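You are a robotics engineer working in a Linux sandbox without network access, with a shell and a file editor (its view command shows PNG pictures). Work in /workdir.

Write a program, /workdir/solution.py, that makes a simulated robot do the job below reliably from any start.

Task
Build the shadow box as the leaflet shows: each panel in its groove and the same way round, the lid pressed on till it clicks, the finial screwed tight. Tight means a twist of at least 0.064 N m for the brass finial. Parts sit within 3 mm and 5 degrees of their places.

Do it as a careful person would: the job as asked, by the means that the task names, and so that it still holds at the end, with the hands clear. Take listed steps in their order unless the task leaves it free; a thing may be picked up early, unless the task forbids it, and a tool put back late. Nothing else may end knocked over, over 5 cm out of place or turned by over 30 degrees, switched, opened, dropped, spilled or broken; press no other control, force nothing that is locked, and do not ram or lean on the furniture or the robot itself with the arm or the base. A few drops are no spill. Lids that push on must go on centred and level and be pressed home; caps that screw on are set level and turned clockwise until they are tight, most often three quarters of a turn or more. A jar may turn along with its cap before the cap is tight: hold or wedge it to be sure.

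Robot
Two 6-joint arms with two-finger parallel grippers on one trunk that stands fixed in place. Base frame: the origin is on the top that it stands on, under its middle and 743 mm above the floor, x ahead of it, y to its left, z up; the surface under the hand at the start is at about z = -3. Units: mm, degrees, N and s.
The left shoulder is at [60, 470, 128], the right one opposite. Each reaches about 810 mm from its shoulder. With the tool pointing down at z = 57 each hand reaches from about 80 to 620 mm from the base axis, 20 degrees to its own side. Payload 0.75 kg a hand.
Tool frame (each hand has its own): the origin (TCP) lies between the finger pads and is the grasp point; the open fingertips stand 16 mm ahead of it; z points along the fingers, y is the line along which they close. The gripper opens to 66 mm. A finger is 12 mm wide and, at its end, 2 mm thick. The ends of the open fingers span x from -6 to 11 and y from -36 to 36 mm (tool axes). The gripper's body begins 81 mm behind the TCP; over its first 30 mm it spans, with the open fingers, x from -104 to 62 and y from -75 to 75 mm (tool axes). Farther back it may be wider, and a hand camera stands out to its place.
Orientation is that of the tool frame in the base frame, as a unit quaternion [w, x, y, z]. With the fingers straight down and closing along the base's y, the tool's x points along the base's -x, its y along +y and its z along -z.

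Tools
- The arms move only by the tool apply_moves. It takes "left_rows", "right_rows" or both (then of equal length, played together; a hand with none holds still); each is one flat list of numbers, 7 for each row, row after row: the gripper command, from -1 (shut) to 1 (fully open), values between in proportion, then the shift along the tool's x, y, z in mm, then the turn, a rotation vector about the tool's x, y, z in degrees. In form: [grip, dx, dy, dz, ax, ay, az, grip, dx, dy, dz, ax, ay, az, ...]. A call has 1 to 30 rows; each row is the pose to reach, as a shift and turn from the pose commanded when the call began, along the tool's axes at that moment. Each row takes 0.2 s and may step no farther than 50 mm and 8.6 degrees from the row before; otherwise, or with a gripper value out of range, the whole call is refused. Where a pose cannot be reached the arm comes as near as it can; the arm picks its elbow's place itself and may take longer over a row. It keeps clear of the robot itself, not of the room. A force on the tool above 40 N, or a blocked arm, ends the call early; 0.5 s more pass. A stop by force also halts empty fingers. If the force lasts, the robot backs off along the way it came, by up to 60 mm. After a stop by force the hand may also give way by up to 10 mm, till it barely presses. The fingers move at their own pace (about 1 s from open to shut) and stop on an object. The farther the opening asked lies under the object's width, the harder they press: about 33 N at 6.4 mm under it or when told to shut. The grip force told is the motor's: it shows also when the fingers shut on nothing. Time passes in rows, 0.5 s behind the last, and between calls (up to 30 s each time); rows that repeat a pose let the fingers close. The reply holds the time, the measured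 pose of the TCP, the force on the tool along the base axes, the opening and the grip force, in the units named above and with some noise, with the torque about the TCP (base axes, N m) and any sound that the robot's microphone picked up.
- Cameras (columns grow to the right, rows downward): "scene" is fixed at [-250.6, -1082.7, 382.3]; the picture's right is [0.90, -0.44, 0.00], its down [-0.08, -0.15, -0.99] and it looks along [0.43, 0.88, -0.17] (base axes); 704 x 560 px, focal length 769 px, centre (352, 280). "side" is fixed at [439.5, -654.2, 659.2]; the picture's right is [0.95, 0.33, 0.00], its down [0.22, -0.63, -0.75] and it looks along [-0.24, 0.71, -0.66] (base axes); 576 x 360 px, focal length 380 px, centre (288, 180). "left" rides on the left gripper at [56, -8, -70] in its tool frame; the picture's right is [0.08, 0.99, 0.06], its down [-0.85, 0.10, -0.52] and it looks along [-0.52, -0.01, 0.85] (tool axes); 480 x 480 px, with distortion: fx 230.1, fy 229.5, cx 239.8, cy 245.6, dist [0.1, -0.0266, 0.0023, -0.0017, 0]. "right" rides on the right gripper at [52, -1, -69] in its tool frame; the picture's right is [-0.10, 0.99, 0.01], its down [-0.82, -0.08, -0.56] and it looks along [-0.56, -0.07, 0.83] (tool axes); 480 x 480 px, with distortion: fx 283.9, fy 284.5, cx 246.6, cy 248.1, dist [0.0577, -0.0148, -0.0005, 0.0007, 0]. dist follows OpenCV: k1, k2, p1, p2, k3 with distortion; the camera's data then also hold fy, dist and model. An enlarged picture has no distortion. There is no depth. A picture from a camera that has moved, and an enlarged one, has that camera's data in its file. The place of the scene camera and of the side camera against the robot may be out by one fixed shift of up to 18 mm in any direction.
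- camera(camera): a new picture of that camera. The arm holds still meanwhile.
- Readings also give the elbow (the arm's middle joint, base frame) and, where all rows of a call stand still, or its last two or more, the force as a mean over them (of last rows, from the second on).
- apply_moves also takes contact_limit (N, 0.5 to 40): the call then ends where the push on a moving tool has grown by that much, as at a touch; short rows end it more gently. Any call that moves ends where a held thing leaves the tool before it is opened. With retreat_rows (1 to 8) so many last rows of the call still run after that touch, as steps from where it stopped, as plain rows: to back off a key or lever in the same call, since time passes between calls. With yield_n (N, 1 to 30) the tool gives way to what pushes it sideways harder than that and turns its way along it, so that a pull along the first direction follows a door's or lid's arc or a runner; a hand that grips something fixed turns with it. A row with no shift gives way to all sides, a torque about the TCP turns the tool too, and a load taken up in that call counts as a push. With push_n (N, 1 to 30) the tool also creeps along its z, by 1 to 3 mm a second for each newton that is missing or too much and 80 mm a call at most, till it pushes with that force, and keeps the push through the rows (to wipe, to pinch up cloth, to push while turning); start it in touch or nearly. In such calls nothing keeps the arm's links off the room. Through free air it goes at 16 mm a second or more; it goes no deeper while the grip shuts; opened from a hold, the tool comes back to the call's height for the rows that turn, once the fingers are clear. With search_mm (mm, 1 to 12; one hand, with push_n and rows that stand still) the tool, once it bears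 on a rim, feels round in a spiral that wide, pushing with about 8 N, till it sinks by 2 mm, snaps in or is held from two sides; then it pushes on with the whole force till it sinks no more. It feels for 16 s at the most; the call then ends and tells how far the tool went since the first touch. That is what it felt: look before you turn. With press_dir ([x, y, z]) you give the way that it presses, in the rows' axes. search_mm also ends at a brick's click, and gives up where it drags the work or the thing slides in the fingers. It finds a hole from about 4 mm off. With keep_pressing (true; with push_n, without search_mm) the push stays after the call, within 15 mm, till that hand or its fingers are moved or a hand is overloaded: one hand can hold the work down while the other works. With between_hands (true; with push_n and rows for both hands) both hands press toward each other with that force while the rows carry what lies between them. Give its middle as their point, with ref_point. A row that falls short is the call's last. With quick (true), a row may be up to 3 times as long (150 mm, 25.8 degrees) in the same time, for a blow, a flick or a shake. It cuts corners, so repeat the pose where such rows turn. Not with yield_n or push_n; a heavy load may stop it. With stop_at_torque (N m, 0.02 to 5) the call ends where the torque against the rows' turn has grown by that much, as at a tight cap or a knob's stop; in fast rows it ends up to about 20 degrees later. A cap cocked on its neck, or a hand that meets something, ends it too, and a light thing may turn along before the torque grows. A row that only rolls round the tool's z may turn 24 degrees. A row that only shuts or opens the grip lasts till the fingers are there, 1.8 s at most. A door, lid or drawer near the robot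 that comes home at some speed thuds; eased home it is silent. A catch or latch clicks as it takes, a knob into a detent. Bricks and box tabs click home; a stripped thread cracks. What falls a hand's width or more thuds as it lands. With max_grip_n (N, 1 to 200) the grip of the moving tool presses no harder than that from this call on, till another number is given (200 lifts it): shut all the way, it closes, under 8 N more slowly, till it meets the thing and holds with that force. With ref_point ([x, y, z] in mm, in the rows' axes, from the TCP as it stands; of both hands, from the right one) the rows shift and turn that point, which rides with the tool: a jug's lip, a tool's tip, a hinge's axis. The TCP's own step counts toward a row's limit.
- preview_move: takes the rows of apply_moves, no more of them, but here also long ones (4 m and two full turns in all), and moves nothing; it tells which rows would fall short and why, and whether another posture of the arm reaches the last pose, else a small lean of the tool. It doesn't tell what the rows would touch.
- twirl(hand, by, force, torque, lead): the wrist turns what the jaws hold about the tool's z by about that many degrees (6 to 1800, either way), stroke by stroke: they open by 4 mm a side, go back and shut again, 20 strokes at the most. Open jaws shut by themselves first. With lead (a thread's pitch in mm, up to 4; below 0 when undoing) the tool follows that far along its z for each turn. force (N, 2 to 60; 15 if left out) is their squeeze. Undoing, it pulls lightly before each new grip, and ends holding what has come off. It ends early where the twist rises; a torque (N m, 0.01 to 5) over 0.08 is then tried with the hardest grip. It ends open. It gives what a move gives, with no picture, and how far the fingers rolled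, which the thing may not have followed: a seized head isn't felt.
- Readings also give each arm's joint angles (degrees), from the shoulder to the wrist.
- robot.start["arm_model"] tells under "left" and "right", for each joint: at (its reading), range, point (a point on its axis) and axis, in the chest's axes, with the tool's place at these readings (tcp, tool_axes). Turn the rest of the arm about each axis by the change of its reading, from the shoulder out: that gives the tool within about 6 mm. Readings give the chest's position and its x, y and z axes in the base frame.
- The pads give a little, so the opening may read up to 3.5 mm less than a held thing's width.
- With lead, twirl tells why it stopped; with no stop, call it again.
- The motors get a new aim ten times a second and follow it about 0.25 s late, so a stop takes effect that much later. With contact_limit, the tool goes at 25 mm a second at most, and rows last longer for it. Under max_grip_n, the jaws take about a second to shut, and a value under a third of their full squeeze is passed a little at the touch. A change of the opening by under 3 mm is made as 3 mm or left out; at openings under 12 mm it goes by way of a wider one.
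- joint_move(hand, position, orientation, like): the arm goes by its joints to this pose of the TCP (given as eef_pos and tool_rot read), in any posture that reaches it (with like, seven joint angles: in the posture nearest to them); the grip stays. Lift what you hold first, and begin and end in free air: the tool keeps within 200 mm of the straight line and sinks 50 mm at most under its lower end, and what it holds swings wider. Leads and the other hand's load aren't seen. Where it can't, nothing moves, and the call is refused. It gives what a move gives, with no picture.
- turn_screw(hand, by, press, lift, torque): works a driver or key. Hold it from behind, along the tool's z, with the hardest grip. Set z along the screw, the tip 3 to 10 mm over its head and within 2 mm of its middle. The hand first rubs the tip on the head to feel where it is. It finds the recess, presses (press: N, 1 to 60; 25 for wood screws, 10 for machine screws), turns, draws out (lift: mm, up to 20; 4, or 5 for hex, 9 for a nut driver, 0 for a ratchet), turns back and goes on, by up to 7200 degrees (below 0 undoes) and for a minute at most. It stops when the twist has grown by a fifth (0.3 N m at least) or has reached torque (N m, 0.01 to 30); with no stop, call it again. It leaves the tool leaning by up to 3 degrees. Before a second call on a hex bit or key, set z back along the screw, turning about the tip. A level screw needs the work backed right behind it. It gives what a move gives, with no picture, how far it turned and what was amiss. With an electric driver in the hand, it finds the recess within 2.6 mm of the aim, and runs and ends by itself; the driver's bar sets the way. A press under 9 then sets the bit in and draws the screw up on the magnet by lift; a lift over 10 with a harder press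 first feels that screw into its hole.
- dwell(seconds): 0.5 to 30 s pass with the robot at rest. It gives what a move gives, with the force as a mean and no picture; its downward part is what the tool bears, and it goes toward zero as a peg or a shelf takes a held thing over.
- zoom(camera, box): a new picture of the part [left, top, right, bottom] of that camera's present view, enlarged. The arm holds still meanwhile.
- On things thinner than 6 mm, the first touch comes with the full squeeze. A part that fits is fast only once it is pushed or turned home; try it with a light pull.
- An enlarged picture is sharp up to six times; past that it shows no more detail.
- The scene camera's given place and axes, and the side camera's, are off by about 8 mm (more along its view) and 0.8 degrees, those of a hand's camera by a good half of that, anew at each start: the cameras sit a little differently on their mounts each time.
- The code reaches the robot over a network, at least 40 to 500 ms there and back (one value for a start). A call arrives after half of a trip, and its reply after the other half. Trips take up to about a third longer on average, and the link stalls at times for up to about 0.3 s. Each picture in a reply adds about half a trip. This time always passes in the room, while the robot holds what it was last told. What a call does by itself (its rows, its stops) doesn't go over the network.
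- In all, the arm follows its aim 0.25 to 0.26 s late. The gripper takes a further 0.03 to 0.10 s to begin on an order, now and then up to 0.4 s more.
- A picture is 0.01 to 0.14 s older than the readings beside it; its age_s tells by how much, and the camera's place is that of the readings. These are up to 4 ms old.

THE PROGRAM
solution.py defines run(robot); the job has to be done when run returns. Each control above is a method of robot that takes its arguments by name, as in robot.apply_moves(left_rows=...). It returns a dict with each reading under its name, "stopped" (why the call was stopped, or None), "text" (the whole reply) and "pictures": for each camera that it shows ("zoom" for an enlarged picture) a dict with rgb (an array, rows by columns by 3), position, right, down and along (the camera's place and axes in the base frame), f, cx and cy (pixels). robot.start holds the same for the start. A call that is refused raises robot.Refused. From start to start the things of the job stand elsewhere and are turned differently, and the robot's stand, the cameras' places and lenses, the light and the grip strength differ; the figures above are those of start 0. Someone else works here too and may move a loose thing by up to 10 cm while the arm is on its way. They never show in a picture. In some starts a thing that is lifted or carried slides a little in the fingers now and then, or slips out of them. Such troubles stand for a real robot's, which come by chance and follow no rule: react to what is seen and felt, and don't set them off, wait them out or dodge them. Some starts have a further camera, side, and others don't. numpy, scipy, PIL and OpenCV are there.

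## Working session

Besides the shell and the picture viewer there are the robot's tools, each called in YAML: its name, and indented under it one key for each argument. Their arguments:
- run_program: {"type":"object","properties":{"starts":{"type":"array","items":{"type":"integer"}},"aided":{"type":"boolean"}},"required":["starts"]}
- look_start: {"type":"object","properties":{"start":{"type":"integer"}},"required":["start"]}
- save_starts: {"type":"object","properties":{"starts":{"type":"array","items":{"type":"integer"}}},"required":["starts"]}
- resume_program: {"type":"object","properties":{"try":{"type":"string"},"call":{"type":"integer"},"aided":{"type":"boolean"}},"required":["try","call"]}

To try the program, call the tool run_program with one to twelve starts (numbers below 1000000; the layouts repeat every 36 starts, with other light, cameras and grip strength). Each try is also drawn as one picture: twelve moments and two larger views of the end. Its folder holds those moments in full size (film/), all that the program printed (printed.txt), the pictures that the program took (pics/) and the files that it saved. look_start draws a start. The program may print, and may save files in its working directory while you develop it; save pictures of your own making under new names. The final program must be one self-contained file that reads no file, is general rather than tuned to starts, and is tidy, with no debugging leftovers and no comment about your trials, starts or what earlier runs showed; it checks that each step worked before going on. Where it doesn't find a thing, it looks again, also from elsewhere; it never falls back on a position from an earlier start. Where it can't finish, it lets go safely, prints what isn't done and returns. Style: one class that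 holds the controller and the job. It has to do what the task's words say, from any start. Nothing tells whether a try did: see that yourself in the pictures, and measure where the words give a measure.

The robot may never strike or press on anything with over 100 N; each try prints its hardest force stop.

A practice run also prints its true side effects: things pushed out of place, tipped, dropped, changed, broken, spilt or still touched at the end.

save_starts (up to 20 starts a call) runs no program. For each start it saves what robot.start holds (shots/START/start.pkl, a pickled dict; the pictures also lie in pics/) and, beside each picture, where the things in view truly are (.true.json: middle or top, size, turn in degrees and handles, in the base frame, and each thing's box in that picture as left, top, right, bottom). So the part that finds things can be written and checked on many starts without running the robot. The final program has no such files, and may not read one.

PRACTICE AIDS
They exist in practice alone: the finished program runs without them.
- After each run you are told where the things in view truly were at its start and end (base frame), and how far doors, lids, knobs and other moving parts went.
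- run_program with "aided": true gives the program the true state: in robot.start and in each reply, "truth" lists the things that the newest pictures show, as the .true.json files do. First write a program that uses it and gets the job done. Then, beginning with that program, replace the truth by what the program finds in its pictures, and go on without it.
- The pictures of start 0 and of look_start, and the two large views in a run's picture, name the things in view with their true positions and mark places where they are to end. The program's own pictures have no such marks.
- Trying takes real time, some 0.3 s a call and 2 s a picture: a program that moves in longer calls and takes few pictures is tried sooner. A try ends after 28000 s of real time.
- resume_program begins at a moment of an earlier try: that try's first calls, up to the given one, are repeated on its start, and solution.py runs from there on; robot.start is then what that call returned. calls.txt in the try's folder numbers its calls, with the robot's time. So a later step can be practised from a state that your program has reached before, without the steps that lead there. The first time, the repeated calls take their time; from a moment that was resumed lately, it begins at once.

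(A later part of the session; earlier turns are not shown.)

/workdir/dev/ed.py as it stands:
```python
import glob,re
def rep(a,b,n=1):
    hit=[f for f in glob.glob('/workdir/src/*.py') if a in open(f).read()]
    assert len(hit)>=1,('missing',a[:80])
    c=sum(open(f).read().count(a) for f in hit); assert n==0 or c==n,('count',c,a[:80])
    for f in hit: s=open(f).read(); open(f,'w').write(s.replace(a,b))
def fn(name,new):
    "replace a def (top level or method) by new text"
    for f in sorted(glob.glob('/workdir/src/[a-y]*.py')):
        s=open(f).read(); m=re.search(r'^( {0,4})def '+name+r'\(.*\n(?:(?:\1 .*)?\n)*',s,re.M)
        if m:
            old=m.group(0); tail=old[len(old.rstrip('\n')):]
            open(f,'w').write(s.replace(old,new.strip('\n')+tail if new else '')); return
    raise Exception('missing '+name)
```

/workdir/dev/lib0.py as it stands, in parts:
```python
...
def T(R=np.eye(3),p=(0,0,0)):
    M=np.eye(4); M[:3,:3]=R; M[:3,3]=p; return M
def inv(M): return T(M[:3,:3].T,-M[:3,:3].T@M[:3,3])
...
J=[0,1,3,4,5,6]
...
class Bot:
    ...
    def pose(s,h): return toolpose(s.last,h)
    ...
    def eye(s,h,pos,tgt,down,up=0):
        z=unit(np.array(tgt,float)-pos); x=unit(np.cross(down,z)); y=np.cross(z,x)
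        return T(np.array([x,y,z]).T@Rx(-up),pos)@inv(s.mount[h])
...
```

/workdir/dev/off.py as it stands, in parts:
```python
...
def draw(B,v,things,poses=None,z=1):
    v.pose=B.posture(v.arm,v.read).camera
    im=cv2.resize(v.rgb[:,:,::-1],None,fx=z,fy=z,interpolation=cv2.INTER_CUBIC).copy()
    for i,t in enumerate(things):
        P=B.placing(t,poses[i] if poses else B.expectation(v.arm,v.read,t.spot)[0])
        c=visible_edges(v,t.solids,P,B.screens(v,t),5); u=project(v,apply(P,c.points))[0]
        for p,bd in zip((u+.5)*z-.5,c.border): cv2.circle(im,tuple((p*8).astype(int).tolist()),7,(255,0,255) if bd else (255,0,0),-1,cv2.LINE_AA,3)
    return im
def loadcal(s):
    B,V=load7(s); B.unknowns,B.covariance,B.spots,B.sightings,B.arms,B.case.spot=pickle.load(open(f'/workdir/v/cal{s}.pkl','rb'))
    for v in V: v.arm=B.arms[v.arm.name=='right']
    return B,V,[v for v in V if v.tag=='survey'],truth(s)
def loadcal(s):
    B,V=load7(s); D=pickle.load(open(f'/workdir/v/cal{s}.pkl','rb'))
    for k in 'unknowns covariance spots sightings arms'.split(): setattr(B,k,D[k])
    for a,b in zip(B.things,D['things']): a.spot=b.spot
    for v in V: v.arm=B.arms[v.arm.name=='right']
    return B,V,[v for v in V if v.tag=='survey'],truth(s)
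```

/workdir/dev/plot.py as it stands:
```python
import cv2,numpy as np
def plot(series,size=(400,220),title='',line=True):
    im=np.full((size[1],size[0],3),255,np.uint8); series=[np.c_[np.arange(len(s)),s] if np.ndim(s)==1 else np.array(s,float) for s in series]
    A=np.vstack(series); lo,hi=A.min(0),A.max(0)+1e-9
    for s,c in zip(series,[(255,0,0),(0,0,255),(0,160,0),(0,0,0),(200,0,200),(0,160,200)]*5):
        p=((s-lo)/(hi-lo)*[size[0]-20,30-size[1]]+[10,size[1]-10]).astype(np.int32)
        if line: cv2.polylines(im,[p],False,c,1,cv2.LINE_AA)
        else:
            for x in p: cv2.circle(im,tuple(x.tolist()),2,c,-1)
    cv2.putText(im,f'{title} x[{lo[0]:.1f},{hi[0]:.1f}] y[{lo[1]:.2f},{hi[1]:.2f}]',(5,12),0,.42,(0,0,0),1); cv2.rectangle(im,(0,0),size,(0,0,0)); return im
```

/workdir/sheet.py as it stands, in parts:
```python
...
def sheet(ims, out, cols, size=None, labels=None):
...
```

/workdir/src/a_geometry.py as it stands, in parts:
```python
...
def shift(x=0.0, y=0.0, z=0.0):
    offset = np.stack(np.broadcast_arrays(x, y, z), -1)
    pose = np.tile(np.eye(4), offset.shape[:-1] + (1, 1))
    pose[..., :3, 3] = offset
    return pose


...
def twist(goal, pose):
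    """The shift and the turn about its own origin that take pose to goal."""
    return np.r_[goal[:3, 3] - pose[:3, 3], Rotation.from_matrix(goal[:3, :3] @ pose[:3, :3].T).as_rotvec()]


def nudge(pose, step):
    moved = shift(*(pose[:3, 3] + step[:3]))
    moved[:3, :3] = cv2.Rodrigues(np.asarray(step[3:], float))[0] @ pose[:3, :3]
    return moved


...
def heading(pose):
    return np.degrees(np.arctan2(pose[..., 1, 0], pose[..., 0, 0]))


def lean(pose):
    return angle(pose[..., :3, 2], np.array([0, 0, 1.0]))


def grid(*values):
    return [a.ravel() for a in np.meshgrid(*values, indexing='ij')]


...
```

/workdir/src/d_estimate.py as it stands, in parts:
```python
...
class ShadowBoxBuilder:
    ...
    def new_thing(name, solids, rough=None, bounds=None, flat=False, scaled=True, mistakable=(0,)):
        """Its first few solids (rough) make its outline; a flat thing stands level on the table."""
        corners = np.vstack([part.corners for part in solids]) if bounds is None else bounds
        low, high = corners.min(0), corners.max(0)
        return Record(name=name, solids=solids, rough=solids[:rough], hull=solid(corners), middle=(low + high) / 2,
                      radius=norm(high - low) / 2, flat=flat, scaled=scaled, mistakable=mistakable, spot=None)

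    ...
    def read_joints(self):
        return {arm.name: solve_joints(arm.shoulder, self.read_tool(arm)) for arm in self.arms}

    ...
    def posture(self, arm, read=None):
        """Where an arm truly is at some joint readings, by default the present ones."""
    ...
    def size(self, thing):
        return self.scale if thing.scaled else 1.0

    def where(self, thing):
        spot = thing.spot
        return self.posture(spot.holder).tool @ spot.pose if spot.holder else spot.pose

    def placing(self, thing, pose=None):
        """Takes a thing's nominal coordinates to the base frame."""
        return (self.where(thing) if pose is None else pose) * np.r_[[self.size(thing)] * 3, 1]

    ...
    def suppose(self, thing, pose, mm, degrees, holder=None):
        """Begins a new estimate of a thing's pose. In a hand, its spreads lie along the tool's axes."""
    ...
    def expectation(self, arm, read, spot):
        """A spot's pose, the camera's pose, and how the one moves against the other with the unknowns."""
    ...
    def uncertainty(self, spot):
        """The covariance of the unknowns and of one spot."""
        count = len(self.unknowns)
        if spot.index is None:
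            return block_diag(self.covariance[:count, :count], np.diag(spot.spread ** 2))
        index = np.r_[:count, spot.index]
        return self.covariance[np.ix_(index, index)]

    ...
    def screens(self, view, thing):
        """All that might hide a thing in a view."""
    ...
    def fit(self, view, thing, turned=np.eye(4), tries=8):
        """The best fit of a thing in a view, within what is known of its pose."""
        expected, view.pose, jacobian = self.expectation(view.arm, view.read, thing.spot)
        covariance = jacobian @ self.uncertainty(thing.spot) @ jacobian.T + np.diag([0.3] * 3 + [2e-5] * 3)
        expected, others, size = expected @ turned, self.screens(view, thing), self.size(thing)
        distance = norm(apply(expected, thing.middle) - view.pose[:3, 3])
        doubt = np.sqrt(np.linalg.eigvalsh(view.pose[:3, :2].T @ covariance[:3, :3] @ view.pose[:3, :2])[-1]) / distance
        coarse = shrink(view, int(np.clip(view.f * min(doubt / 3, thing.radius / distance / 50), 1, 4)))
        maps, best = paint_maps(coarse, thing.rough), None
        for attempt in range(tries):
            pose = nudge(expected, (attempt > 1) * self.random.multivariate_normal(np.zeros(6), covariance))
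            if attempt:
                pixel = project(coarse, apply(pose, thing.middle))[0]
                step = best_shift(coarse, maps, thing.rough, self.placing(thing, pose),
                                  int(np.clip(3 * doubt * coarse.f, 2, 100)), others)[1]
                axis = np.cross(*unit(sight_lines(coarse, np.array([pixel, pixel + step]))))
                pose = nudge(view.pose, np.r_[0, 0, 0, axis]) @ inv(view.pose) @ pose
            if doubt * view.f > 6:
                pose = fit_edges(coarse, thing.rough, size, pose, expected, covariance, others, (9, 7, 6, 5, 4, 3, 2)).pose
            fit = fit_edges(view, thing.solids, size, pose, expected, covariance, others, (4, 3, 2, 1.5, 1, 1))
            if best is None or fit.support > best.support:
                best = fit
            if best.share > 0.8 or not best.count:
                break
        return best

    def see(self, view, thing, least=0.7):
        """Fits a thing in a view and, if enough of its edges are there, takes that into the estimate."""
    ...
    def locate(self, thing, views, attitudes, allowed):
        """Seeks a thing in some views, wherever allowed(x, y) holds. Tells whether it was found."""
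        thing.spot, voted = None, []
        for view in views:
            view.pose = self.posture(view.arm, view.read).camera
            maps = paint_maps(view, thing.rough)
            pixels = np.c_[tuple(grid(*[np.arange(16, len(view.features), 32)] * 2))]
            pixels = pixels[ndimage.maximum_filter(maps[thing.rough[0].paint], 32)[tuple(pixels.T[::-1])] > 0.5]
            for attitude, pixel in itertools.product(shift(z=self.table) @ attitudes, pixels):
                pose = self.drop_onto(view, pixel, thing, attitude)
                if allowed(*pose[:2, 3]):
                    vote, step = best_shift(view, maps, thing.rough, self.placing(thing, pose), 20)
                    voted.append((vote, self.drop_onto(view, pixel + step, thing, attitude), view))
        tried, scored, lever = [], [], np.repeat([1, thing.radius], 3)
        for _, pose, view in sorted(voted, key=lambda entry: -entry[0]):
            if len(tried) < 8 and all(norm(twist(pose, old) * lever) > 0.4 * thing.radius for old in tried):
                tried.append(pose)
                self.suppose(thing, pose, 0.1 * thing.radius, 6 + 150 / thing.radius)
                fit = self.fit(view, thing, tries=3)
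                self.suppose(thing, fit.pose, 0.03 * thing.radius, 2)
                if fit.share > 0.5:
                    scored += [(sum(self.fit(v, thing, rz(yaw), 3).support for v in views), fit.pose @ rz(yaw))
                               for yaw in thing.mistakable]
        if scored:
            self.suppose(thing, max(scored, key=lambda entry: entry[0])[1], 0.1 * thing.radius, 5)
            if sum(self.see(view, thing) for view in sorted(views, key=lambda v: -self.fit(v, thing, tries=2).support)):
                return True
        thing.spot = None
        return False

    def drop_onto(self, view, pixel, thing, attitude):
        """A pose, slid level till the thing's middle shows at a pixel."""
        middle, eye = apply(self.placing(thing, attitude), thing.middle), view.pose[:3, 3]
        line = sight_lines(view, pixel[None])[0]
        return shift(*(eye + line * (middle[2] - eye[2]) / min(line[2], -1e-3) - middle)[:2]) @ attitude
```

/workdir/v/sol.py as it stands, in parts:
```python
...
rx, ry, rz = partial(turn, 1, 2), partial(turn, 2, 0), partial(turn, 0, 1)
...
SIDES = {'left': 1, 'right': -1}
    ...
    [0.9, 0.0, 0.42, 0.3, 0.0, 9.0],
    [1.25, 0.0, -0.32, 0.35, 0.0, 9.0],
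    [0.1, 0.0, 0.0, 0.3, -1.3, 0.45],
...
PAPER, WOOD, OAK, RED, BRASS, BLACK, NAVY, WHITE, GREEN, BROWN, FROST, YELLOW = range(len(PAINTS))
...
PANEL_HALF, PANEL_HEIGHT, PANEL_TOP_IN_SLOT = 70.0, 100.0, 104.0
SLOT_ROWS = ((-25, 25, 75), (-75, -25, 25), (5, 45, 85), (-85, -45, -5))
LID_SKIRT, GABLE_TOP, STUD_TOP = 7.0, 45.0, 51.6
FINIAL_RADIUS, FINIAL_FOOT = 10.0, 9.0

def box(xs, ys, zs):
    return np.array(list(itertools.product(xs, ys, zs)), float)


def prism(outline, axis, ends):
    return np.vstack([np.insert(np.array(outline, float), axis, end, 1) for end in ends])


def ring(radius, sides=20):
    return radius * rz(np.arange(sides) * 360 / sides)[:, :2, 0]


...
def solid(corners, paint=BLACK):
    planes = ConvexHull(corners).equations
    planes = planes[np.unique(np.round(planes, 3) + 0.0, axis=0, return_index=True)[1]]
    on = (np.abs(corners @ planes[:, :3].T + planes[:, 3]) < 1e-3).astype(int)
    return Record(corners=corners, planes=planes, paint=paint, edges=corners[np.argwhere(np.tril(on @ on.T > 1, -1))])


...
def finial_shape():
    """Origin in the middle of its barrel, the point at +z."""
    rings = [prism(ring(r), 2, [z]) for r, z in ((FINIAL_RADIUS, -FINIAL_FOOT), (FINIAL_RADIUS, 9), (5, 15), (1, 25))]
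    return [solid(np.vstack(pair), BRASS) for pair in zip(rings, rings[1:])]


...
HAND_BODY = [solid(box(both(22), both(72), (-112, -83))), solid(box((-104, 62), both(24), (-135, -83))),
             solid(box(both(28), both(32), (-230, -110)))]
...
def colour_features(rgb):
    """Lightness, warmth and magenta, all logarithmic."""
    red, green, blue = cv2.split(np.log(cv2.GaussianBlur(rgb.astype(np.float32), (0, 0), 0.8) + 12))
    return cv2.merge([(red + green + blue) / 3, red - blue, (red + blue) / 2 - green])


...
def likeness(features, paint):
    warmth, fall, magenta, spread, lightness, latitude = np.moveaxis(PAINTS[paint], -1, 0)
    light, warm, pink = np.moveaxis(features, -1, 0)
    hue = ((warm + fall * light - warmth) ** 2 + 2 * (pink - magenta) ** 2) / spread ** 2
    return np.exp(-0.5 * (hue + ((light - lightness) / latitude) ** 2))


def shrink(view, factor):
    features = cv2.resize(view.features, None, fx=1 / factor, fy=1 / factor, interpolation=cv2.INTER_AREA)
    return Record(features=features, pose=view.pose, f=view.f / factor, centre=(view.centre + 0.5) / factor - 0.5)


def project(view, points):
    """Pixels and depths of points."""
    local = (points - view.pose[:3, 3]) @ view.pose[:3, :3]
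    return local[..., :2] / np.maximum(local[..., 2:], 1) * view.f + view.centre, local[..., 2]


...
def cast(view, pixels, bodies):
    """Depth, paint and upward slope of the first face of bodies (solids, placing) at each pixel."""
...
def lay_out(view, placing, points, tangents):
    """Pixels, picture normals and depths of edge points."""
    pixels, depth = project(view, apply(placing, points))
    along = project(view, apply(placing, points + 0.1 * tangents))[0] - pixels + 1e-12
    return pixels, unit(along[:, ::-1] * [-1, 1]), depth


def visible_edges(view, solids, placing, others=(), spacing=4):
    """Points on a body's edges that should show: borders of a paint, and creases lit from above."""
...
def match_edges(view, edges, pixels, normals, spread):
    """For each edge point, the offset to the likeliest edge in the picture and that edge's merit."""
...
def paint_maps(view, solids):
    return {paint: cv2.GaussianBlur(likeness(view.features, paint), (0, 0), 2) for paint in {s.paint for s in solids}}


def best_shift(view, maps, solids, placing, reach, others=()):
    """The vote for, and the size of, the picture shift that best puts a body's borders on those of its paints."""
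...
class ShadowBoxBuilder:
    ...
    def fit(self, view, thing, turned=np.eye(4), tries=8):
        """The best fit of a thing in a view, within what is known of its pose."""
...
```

```bash
cd /workdir && cat >> dev/off.py <<'E'
def observe(B,v,th,pose=None):
    e,v.pose,J=B.expectation(v.arm,v.read,th.spot)
    return Record(v=Record(**v.__dict__),pose=e if pose is None else pose,exp=e,cov=J@B.uncertainty(th.spot)@J.T+np.diag([.05]*3+[2e-6]*3),others=B.screens(v,th),size=B.size(th))
def fit_dims(fn,par,free,obs,sigs,pr=.05):
    for sig in sigs:
        H=np.eye(len(free))*pr; g=np.zeros(len(free)); keep=[]; hits=[]
        S=fn(Record(**par)); dS=[fn(Record(**{**par,f:par[f]+.01})) for f in free]
        E=np.vstack([p.edges for p in S]); idx=[[np.abs(p.edges[:,:,None]-p.corners).sum(-1).argmin(-1)] for p in S]
        dE=[(np.vstack([p.corners[i[0]] for p,i in zip(D,idx)])-E)*100 for D in dS]
        for o in obs:
            v=o.v; P=o.pose*[o.size,o.size,o.size,1]; c=visible_edges(v,S,P,o.others,3)
            if len(c.points)<12: continue
            run=E[:,1]-E[:,0]; tt=np.clip(((c.points[:,None]-E[:,0])*run).sum(-1)/(run**2).sum(-1),0,1); k=norm(E[:,0]+tt[...,None]*run-c.points[:,None],axis=-1).argmin(1); tt=tt[np.arange(len(k)),k][:,None]
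            u,n,z=lay_out(v,P,c.points,c.tangents); off,m=match_edges(v,c,u,n,sig)
            gain=np.c_[n*v.f,(n*(v.centre-u)).sum(1)]/z[:,None]@v.pose[:3,:3].T
            Jp=np.c_[gain,np.cross(c.points@P[:3,:3].T,gain)]; Jd=np.array([(gain*((d[k,0]*(1-tt)+d[k,1]*tt)@P[:3,:3].T)).sum(1) for d in dE]).T
            w=m/(1+(off/(sig*1.2))**2)**2*.5; A=inv(Jp.T@(Jp*w[:,None])+inv(o.cov)); b=Jp.T@(w*off)+inv(o.cov)@twist(o.exp,o.pose); C=Jd.T@(Jp*w[:,None])
            H+=Jd.T@(Jd*w[:,None])-C@A@C.T; g+=Jd.T@(w*off)-C@A@b; keep.append((o,A,b,C)); hits.append((np.minimum(m/.25,1)*(abs(off)<1.2)).mean())
        d=np.linalg.solve(H,g)
        for f,x in zip(free,d): par[f]+=x
        for o,A,b,C in keep: o.pose=nudge(o.pose,A@(b-C.T@d))
    print(', '.join(f'{k}={x:.2f}' for k,x in par.items()),'share',np.percentile(hits,[0,10,50,100])); return par
E
cat > dev/t2.py <<'E'
from off import *
def fing(p): return [solid(np.vstack([box(xs,side*np.add(ys,33),[z]) for xs,ys,z in(((p.x0,p.x1),(p.i0,p.o0),p.z),((p.x2,p.x3),(p.i1,p.o1),-20))])) for side in(1,-1)]
par=dict(x0=-1.25,x1=9,i0=.46,o0=2.14,z=16,x2=-14.2,x3=16.1,i1=4.1,o1=18.5)
obs=[];ims=[]
for s in range(108,120):
    B,V,S,t=loadcal(s)
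    for v in (S[1],S[4]):
        th=B.new_thing('fingers',fing(Record(**par)),scaled=False); B.readings=B.robot.start
        B.suppose(th,B.posture(v.arm).tool,2,.3,v.arm); f=B.fit(v,th)
        B.suppose(th,B.posture(v.arm).tool,.01,.01,v.arm); obs.append(observe(B,v,th,f.pose)); ims.append(draw(B,v,[th],[f.pose])[130:])
    print(s,np.sqrt(np.diag(B.covariance))[2:16],f.share)
fit_dims(fing,par,list(par),obs,(2,2,1.5,1,1,1))
for o in obs: R=o.exp[:3,:3]; d=twist(o.pose,o.exp); o.d=np.r_[d[:3]@R,np.degrees(d[3:]@R)]
print(np.mean([o.d for o in obs],0),np.std([o.d for o in obs],0))
sheet(ims[:3],'v/a.jpg',3)
E
export OMP_NUM_THREADS=1; python dev/t2.py
```

```text
108 [0.08 0.11 0.13 0.06 0.1  0.45 0.2  0.17 0.28 0.48 0.93 0.   0.   0.01] 0.4713390661366797
109 [0.07 0.09 0.14 0.05 0.12 0.45 0.17 0.18 0.32 0.49 0.8  0.   0.   0.01] 0.6022536791487642
110 [0.08 0.14 0.18 0.07 0.12 0.45 0.21 0.17 0.3  0.5  1.03 0.   0.   0.01] 0.5264088295518676
111 [0.08 0.1  0.12 0.06 0.1  0.45 0.15 0.17 0.29 0.43 0.75 0.   0.   0.01] 0.6022019298963034
112 [0.08 0.13 0.17 0.06 0.11 0.45 0.18 0.18 0.28 0.46 0.94 0.   0.   0.01] 0.5626847666805386
113 [0.07 0.11 0.14 0.05 0.1  0.45 0.16 0.16 0.31 0.43 0.79 0.   0.   0.01] 0.5667998853502055
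114 [0.09 0.12 0.15 0.06 0.11 0.45 0.19 0.19 0.36 0.5  0.96 0.   0.   0.01] 0.5191681946392914
115 [0.07 0.1  0.12 0.04 0.09 0.45 0.17 0.17 0.29 0.48 0.79 0.   0.   0.01] 0.5610134812076439
116 [0.06 0.11 0.15 0.05 0.11 0.45 0.16 0.17 0.34 0.47 0.79 0.   0.   0.01] 0.520377602088749
117 [0.06 0.12 0.16 0.04 0.11 0.45 0.14 0.16 0.27 0.43 0.78 0.   0.   0.01] 0.5842294158681336
118 [0.08 0.13 0.19 0.07 0.13 0.45 0.25 0.18 0.36 0.55 1.06 0.   0.   0.01] 0.5715711109073092
119 [0.08 0.12 0.16 0.07 0.12 0.45 0.22 0.19 0.34 0.52 0.98 0.   0.   0.01] 0.5605632861443527
x0=-0.48, x1=9.29, i0=-0.81, o0=0.93, z=15.02, x2=-12.84, x3=16.35, i1=2.56, o1=16.28 share [0.46 0.5  0.57 0.64]
[-0.01 -0.06  0.21 -0.01 -0.    0.05] [0.24 0.39 0.87 0.03 0.02 0.33]
```

View /workdir/v/a.jpg

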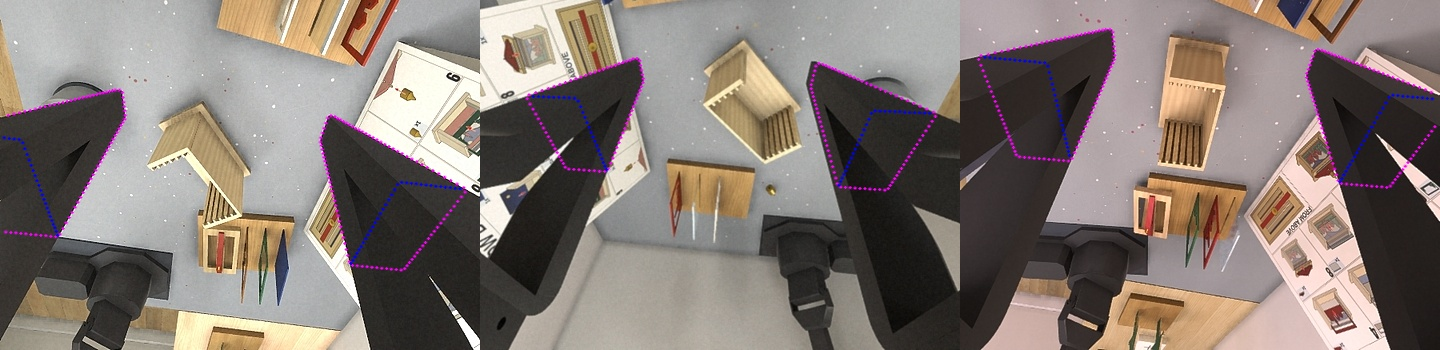

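```bash
cd /workdir && python - <<'E'
import sys,re; sys.path[:0]=['dev']
from ed import *
fn('finger_shape','''
def finger_shape(opening):
    sections = (((-0.5, 9.3), (-0.8, 1), 15), ((-12.8, 16.4), (2.5, 16.3), -20), ((-24, 22.5), (5, 30), -50))
    return [solid(np.vstack([box(xs, side * np.add(ys, opening / 2), [z]) for xs, ys, z in pair]))
            for pair in zip(sections, sections[1:]) for side in (1, -1)]
''')
fn('screens','''
    def screens(self, view, thing):
        """All that might hide a thing in a view."""
        hands = [(finger_shape(view.openings[arm.name]) + HAND_BODY * (arm is not view.arm),
                  self.posture(arm, view.read).tool) for arm in self.arms]
        return hands + [(t.rough, self.placing(t)) for t in self.things if t.spot and t is not thing]
''')
fn('make_view','''
    def make_view(self, arm, picture):
        return Record(arm=arm, read=self.read_joints(), pose=self.posture(arm).camera, f=picture['f'],
                      centre=np.array([picture['cx'], picture['cy']]) - 0.5, features=colour_features(picture['rgb']),
                      openings={name: round(self.readings[name + '_opening']) for name in SIDES})
''')
open('src/d_estimate.py','a').write('''    def sort_panels(self, views, panels):
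        """Tells which slot each of some panels stands in. views has some for each board."""
        for panel in panels:
            panel.spot = None
        scores = {}
        for number, (board, seen_in) in enumerate(zip(self.boards, views)):
            for y, panel, yaw in itertools.product(set(np.ravel(SLOT_ROWS)), panels, (0, 180)):
                self.suppose_in_slot(panel, (board, y, yaw), 0.3, 0.2)
                scores[number, y, panel.name, yaw] = sum(self.fit(view, panel, tries=1).support for view in seen_in)
                panel.spot = None
        choices = []
        for rows in itertools.product(SLOT_ROWS, repeat=2):
            slots = [(number, y) for number, row in enumerate(rows) for y in row]
            table = np.array([[[scores[(*slot, p.name, yaw)] for yaw in (0, 180)] for slot in slots] for p in panels])
            pairs = list(zip(*linear_sum_assignment(-table.max(2))))
            choices.append((sum(table[pair].max() for pair in pairs),
                            [(self.boards[slots[j][0]], slots[j][1], 180 * table[i, j].argmax()) for i, j in pairs]))
        for panel, slot in zip(panels, max(choices, key=lambda choice: choice[0])[1]):
            self.suppose_in_slot(panel, slot)
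        self.scores=scores; self.choices=choices

    def suppose_in_slot(self, panel, slot, mm=1.5, degrees=1.0):
        board, y, yaw = panel.slot = slot
        self.suppose(panel, self.on(board, 0, y, PANEL_TOP_IN_SLOT) @ rz(yaw), mm, degrees)

    def on(self, thing, x=0.0, y=0.0, z=0.0):
        """A thing's frame, shifted by nominal lengths."""
        return self.where(thing) @ shift(x * self.scale, y * self.scale, z * self.scale)

''')
E
cat > dev/t2.py <<'E'
from off import *
for s in range(108+6*int(sys.argv[1]),114+6*int(sys.argv[1])):
    B,V,S,t=loadcal(s); t0=time.time()
    W=[[v for v in V if v.tag.endswith('board_z') and v.arm is a] for a in B.arms]
    ok=[B.see(v,b) for b,w in zip(B.boards,W) for v in w]
    B.sort_panels(W,B.panels); print(s,ok,np.sort([c[0] for c in B.choices])[::-1][:3].round(),round(time.time()-t0,1))
    for p in B.panels:
        q=t[p.name]; b,y,yaw=p.slot; n=b is B.boards[1]
        print('  ',p.name[:4],int(norm(p.spot.pose[:2,3]-q['centre'][:2])),'F'*int(np.cos(np.radians(heading(p.spot.pose)-q['yaw']))<0),int(B.scores[n,y,p.name,yaw]),int(B.scores[n,y,p.name,yaw]-B.scores[n,y,p.name,180-yaw]),int(max(v for k,v in B.scores.items() if k[:2]==(n,y) and k[2]!=p.name)),[int(100*B.fit(v,p).share) for v in W[n]],end='|')
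    print()
E
export OMP_NUM_THREADS=1; python dev/t2.py 0 > v/o0 & python dev/t2.py 1 > v/o1; wait; cat v/o0 v/o1
```

```text
108 [False, True, True, False] [2315. 1716. 1158.] 7.8
   sky  1  257 2 22 [96, 99]|   hill 1  513 200 297 [94, 97]|   vill 1  502 124 152 [91, 81]|   fore 2  407 43 84 [87, 84]|   stag 2  298 12 62 [87, 73]|   clea 1 F 335 0 278 [97, 97]|
109 [False, True, True, True] [2068. 1626.  982.] 7.2
   sky  0  244 1 -14 [99, 95]|   hill 0  346 154 190 [95, 93]|   vill 2  437 131 62 [75, 87]|   fore 2  362 16 77 [82, 87]|   stag 0 F 389 7 160 [79, 78]|   clea 2 F 286 0 222 [97, 84]|
110 [False, True, True, True] [2172. 1582.  918.] 7.4
   sky  1  272 1 4 [99, 95]|   hill 1  496 183 236 [98, 97]|   vill 1  412 97 68 [92, 84]|   fore 1  385 34 72 [86, 85]|   stag 1  283 9 94 [89, 71]|   clea 0  321 0 261 [97, 97]|
111 [False, True, False, True] [2458. 1813. 1023.] 7.8
   sky  4  256 2 4 [99, 98]|   hill 5  529 201 295 [92, 95]|   vill 4  600 156 87 [96, 85]|   fore 4  404 44 77 [81, 81]|   stag 3  294 7 176 [82, 73]|   clea 4  372 0 295 [97, 95]|
112 [False, True, True, False] [2244. 1721.  973.] 7.8
   sky  2 F 257 0 12 [99, 93]|   hill 2  482 180 290 [93, 94]|   vill 2  376 79 47 [82, 84]|   fore 2  424 36 74 [84, 83]|   stag 3  392 9 192 [76, 80]|   clea 2 F 311 0 252 [95, 96]|
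113 [False, True, False, True] [1546. 1532. 1129.] 7.7
   sky  187 F -64 4 -76 [2, 15]|   hill 2  507 192 290 [90, 95]|   vill 2  403 89 60 [74, 86]|   fore 2  426 23 108 [83, 83]|   stag 3  359 13 143 [73, 82]|   clea 95 F -85 0 -79 [15, 14]|
114 [True, True, True, True] [2151. 1825.  997.] 7.7
   sky  3  212 0 19 [97, 98]|   hill 3  493 180 279 [94, 98]|   vill 1  442 115 70 [85, 86]|   fore 3  415 50 76 [87, 87]|   stag 1  334 2 213 [80, 75]|   clea 1  252 0 217 [97, 77]|
115 [True, True, True, False] [2613. 1952. 1201.] 8.0
   sky  0  303 0 20 [98, 95]|   hill 1  570 248 301 [98, 92]|   vill 4  570 146 79 [90, 86]|   fore 0  419 21 84 [83, 87]|   stag 4  340 7 146 [81, 80]|   clea 4  409 0 325 [99, 99]|
116 [True, True, True, True] [2407. 1806. 1110.] 8.0
   sky  9  290 0 0 [96, 98]|   hill 9  520 190 311 [90, 97]|   vill 8  527 122 70 [87, 81]|   fore 9  398 40 52 [91, 84]|   stag 8  311 6 127 [83, 77]|   clea 8  358 0 286 [97, 99]|
117 [True, True, True, False] [2140. 1655. 1012.] 7.2
   sky  7  224 0 19 [96, 88]|   hill 6  451 163 261 [95, 93]|   vill 4  414 85 77 [86, 84]|   fore 7  383 24 67 [83, 84]|   stag 3  380 4 163 [77, 76]|   clea 3  285 0 243 [96, 97]|
118 [False, True, False, False] [1334.  853.  845.] 8.1
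   sky  1 F 256 0 30 [99, 95]|   hill 9  29 47 23 [91, 96]|   vill 8  197 44 -31 [90, 88]|   fore 2  415 34 85 [83, 86]|   stag 2  385 4 194 [76, 77]|   clea 9  50 0 42 [96, 75]|
119 [False, True, True, False] [2615. 2045. 1305.] 7.8
   sky  2  303 1 27 [96, 99]|   hill 2  601 232 343 [92, 98]|   vill 5  537 131 91 [91, 82]|   fore 2  515 48 99 [85, 83]|   stag 5  307 11 84 [78, 74]|   clea 5  349 0 277 [96, 100]|
```

```bash
cd /workdir && cat > dev/t2.py <<'E'
from off import *
ims=[];lab=[];obs=[]
def fin(p):
    rings=[prism(ring(r),2,[z]) for r,z in((p.r,-p.h),(p.r,p.h),(p.r1,p.z1),(p.r2,p.z2))]
    return [solid(np.vstack(pair),BRASS) for pair in zip(rings,rings[1:])]
for s in range(108,120):
    B,V,S,t=loadcal(s); t0=time.time(); W=[v for v in V if v.tag=='brass finial_z']; q=t['brass finial']
    att=np.concatenate([shift(z=z)@np.concatenate([rz(np.arange(0,360,30))@ry(90),[np.eye(4)]]) for z in(10,26)])
    ok=B.locate(B.finial,W,att,lambda x,y:True)
    if ok:
        F=B.finial.spot.pose; print(s,F[:3,3]-q['centre'],lean(F).round(1),q['tilt'],[int(100*B.fit(v,B.finial).share) for v in W],round(time.time()-t0,1))
        ims.append(cv2.resize(draw(B,W[0],[B.finial]),(240,240),interpolation=cv2.INTER_AREA)); obs+=[observe(B,v,B.finial) for v in W]
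    else: print(s,'fail')
    if s in(110,114):
        v=S[0 if s==114 else 3]; v.pose=B.posture(v.arm,v.read).camera; X,Y=np.meshgrid(np.arange(-180,300.),np.arange(520,280,-1.)*v.arm.side)
        lab.append(cv2.remap(v.rgb,project(v,np.dstack([X,Y,0*X+5]))[0].astype(np.float32),None,1)[:,:,::-1].astype(float)**.6*9)
fit_dims(fin,dict(r=10,h=9,r1=5,z1=15,r2=1,z2=25),'r h r1 z1 r2 z2'.split(),obs,(3,2,1.5,1,1,1))
sheet(ims,'v/a.jpg',6); im=cv2.imread('v/a.jpg'); cv2.imwrite('v/a.jpg',np.vstack([im,np.hstack(lab+[lab[0]*0])]))
E
export OMP_NUM_THREADS=1; python dev/t2.py
```

```text
108 fail
109 fail
110 [-6.    5.12 -9.99] 91.8 90 [80, 58] 3.0
111 fail
112 fail
113 fail
114 fail
115 fail
116 fail
117 fail
118 [ -1.88  -1.89 -10.17] 0.7 0 [97, 92] 2.0
119 fail
r=10.02, h=8.41, r1=3.35, z1=17.25, r2=-0.19, z2=24.66 share [0.42 0.54 0.87 0.97][ WARN:0@34.576] global loadsave.cpp:1063 imwrite_ Unsupported depth image for selected encoder is fallbacked to CV_8U.
```

View /workdir/v/a.jpg

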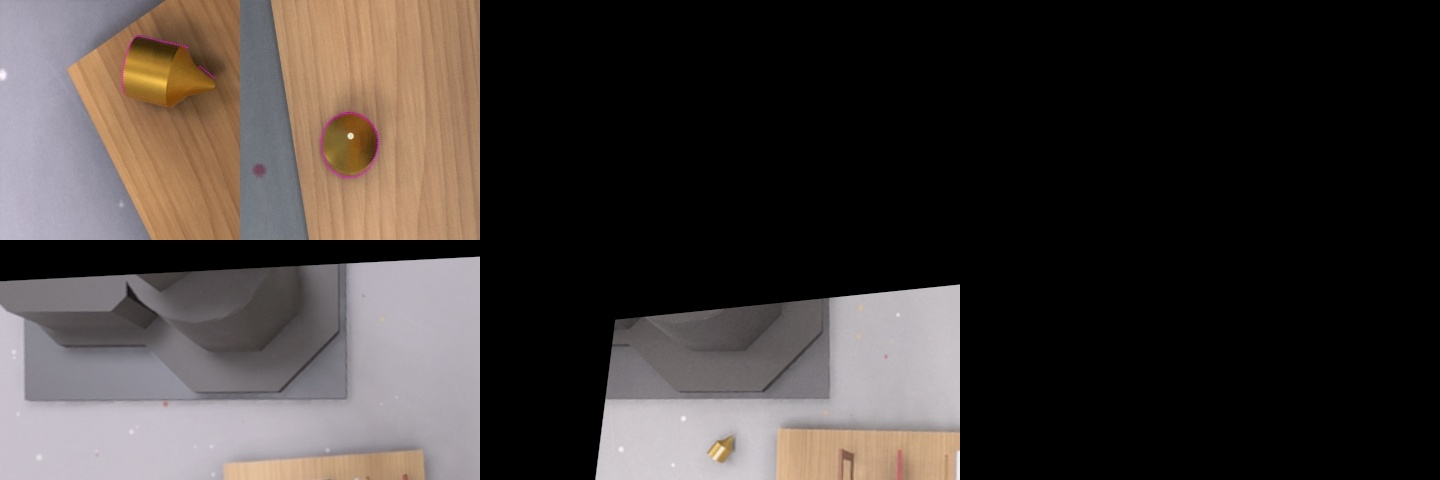

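```bash
cd /workdir && cat > dev/t3.py <<'E'
from off import *
ims=[];lab=[];obs=[];m=[]
def fin(p):
    rings=[prism(ring(r),2,[z]) for r,z in((p.r,-p.h),(p.r,p.h),(p.r1,p.z1),(p.r2,p.z2))]
    return [solid(np.vstack(pair),BRASS) for pair in zip(rings,rings[1:])]
from plot import plot; P=[]
for s in (108,109,110,111,113,114,116,119):
    B,V,S,t=loadcal(s); t0=time.time(); W=[v for v in V if v.tag=='brass finial_z']; q=t['brass finial']; F=[]
    for a in range(0,360,20):
        B.suppose(B.finial,shift(*q['centre'])@rz(a)@ry(90),5,8); F.append(B.fit(W[0],B.finial,tries=2))
    f=max(F,key=lambda f:f.support); B.suppose(B.finial,f.pose,5,8); lab.append(f'{f.share:.2f}')
    ims.append(draw(B,W[0],[B.finial])); m.append(np.dstack([(likeness(W[0].features,BRASS)*255).astype(np.uint8)]*3))
    B.see(W[0],B.finial,.1); B.see(W[1],B.finial,.1); obs+=[observe(B,v,B.finial) for v in W]
    v=W[0]; u=np.random.randint(0,480,(4000,2)); k=cast(v,u*1.,[(B.finial.solids,B.placing(B.finial))])[1]>=0; P.append(v.features[u[k,1],u[k,0]])
fit_dims(fin,dict(r=10,h=9,r1=5,z1=15,r2=1,z2=25),'r h r1 z1 r2 z2'.split(),obs,(5,4,3,2,1.5,1,1,1))
sheet(ims[:4]+m[:2]+[plot([p[:,:2] for p in P],(360,360),line=False),plot([p[:,1:] for p in P],(360,360),line=False)],'v/a.jpg',4,(360,360),lab)
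E
export OMP_NUM_THREADS=1; python dev/t3.py
```

```text
r=9.94, h=8.84, r1=5.19, z1=14.32, r2=0.99, z2=24.56 share [0.22 0.34 0.47 0.71]
```

View /workdir/v/a.jpg

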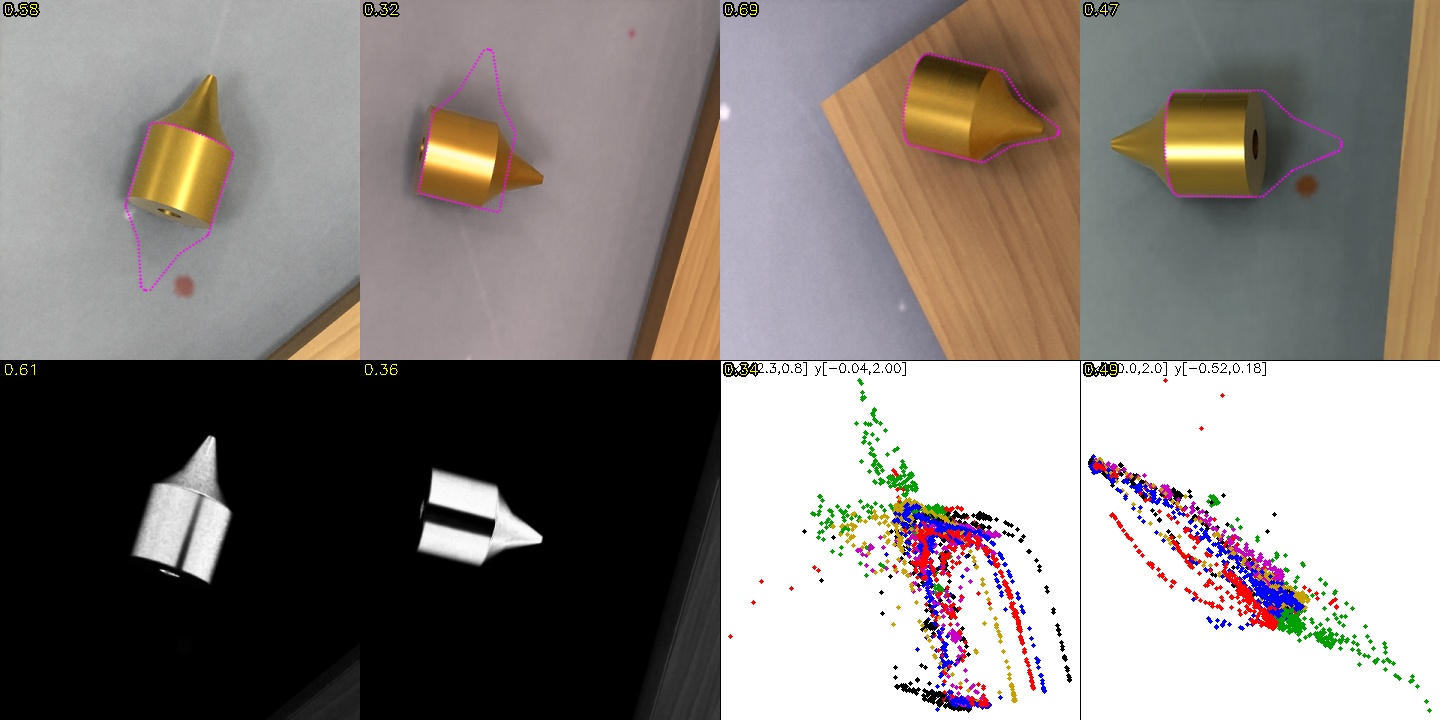

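```bash
cd /workdir && python - <<'E'
import sys,re; sys.path[:0]=['dev']
from ed import *
rep("[1.25, 0.0, -0.32, 0.35, 0.0, 9.0]","[1.12, 0.0, -0.27, 0.32, 0.0, 9.0]")
rep("= 10.0, 9.0","= 10.0, 8.0"); rep("(FINIAL_RADIUS, 9), (5, 15), (1, 25)","(FINIAL_RADIUS, 8), (4.6, 13.3), (1, 22)")
rep('''            maps = paint_maps(view, thing.rough)
            pixels = np.c_[tuple(grid(*[np.arange(16, len(view.features), 32)] * 2))]''','''            coarse = shrink(view, max(1, round(view.f * thing.radius / view.pose[2, 3] / 70)))
            maps = paint_maps(coarse, thing.rough)
            pixels = np.c_[tuple(grid(*[np.arange(16, len(coarse.features), 32)] * 2))]''')
rep("self.drop_onto(view, pixel","self.drop_onto(coarse, pixel",2)
rep("best_shift(view, maps, thing.rough","best_shift(coarse, maps, thing.rough")
E
sed -i 's/dict(r=10,h=9,r1=5,z1=15,r2=1,z2=25)/dict(r=10,h=8,r1=4.6,z1=13.3,r2=1,z2=22)/' dev/t2.py
export OMP_NUM_THREADS=1; python dev/t2.py
```

```text
108 [ 4.3  -6.14 -0.48] 89.5 90 [68, 95] 1.6
109 [-6.19  1.86 -2.16] 90.1 90 [79, 85] 1.3
110 [-4.29  2.31 -0.26] 90.5 90 [86, 82] 1.7
111 [11.15  4.1   0.91] 90.5 90 [76, 84] 1.6
112 fail
113 [ 6.28 -3.98 -1.25] 90.0 90 [69, 80] 1.7
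114 [-4.   -4.55 -0.01] 90.1 90 [97, 89] 1.3
115 [ 8.65 -4.28 -2.48] 82.8 90 [83, 73] 1.7
116 [15.88  4.61 -3.6 ] 88.8 90 [79, 77] 1.5
117 [3.06 3.87 2.32] 89.9 90 [77, 83] 1.5
118 [-1.86 -1.97 -9.22] 0.3 0 [95, 96] 1.3
119 [10.84  5.42 -4.48] 90.2 90 [87, 69] 1.6
r=9.88, h=8.04, r1=4.83, z1=13.01, r2=0.93, z2=22.03 share [0.65 0.79 0.88 1.  ][ WARN:0@21.646] global loadsave.cpp:1063 imwrite_ Unsupported depth image for selected encoder is fallbacked to CV_8U.
```

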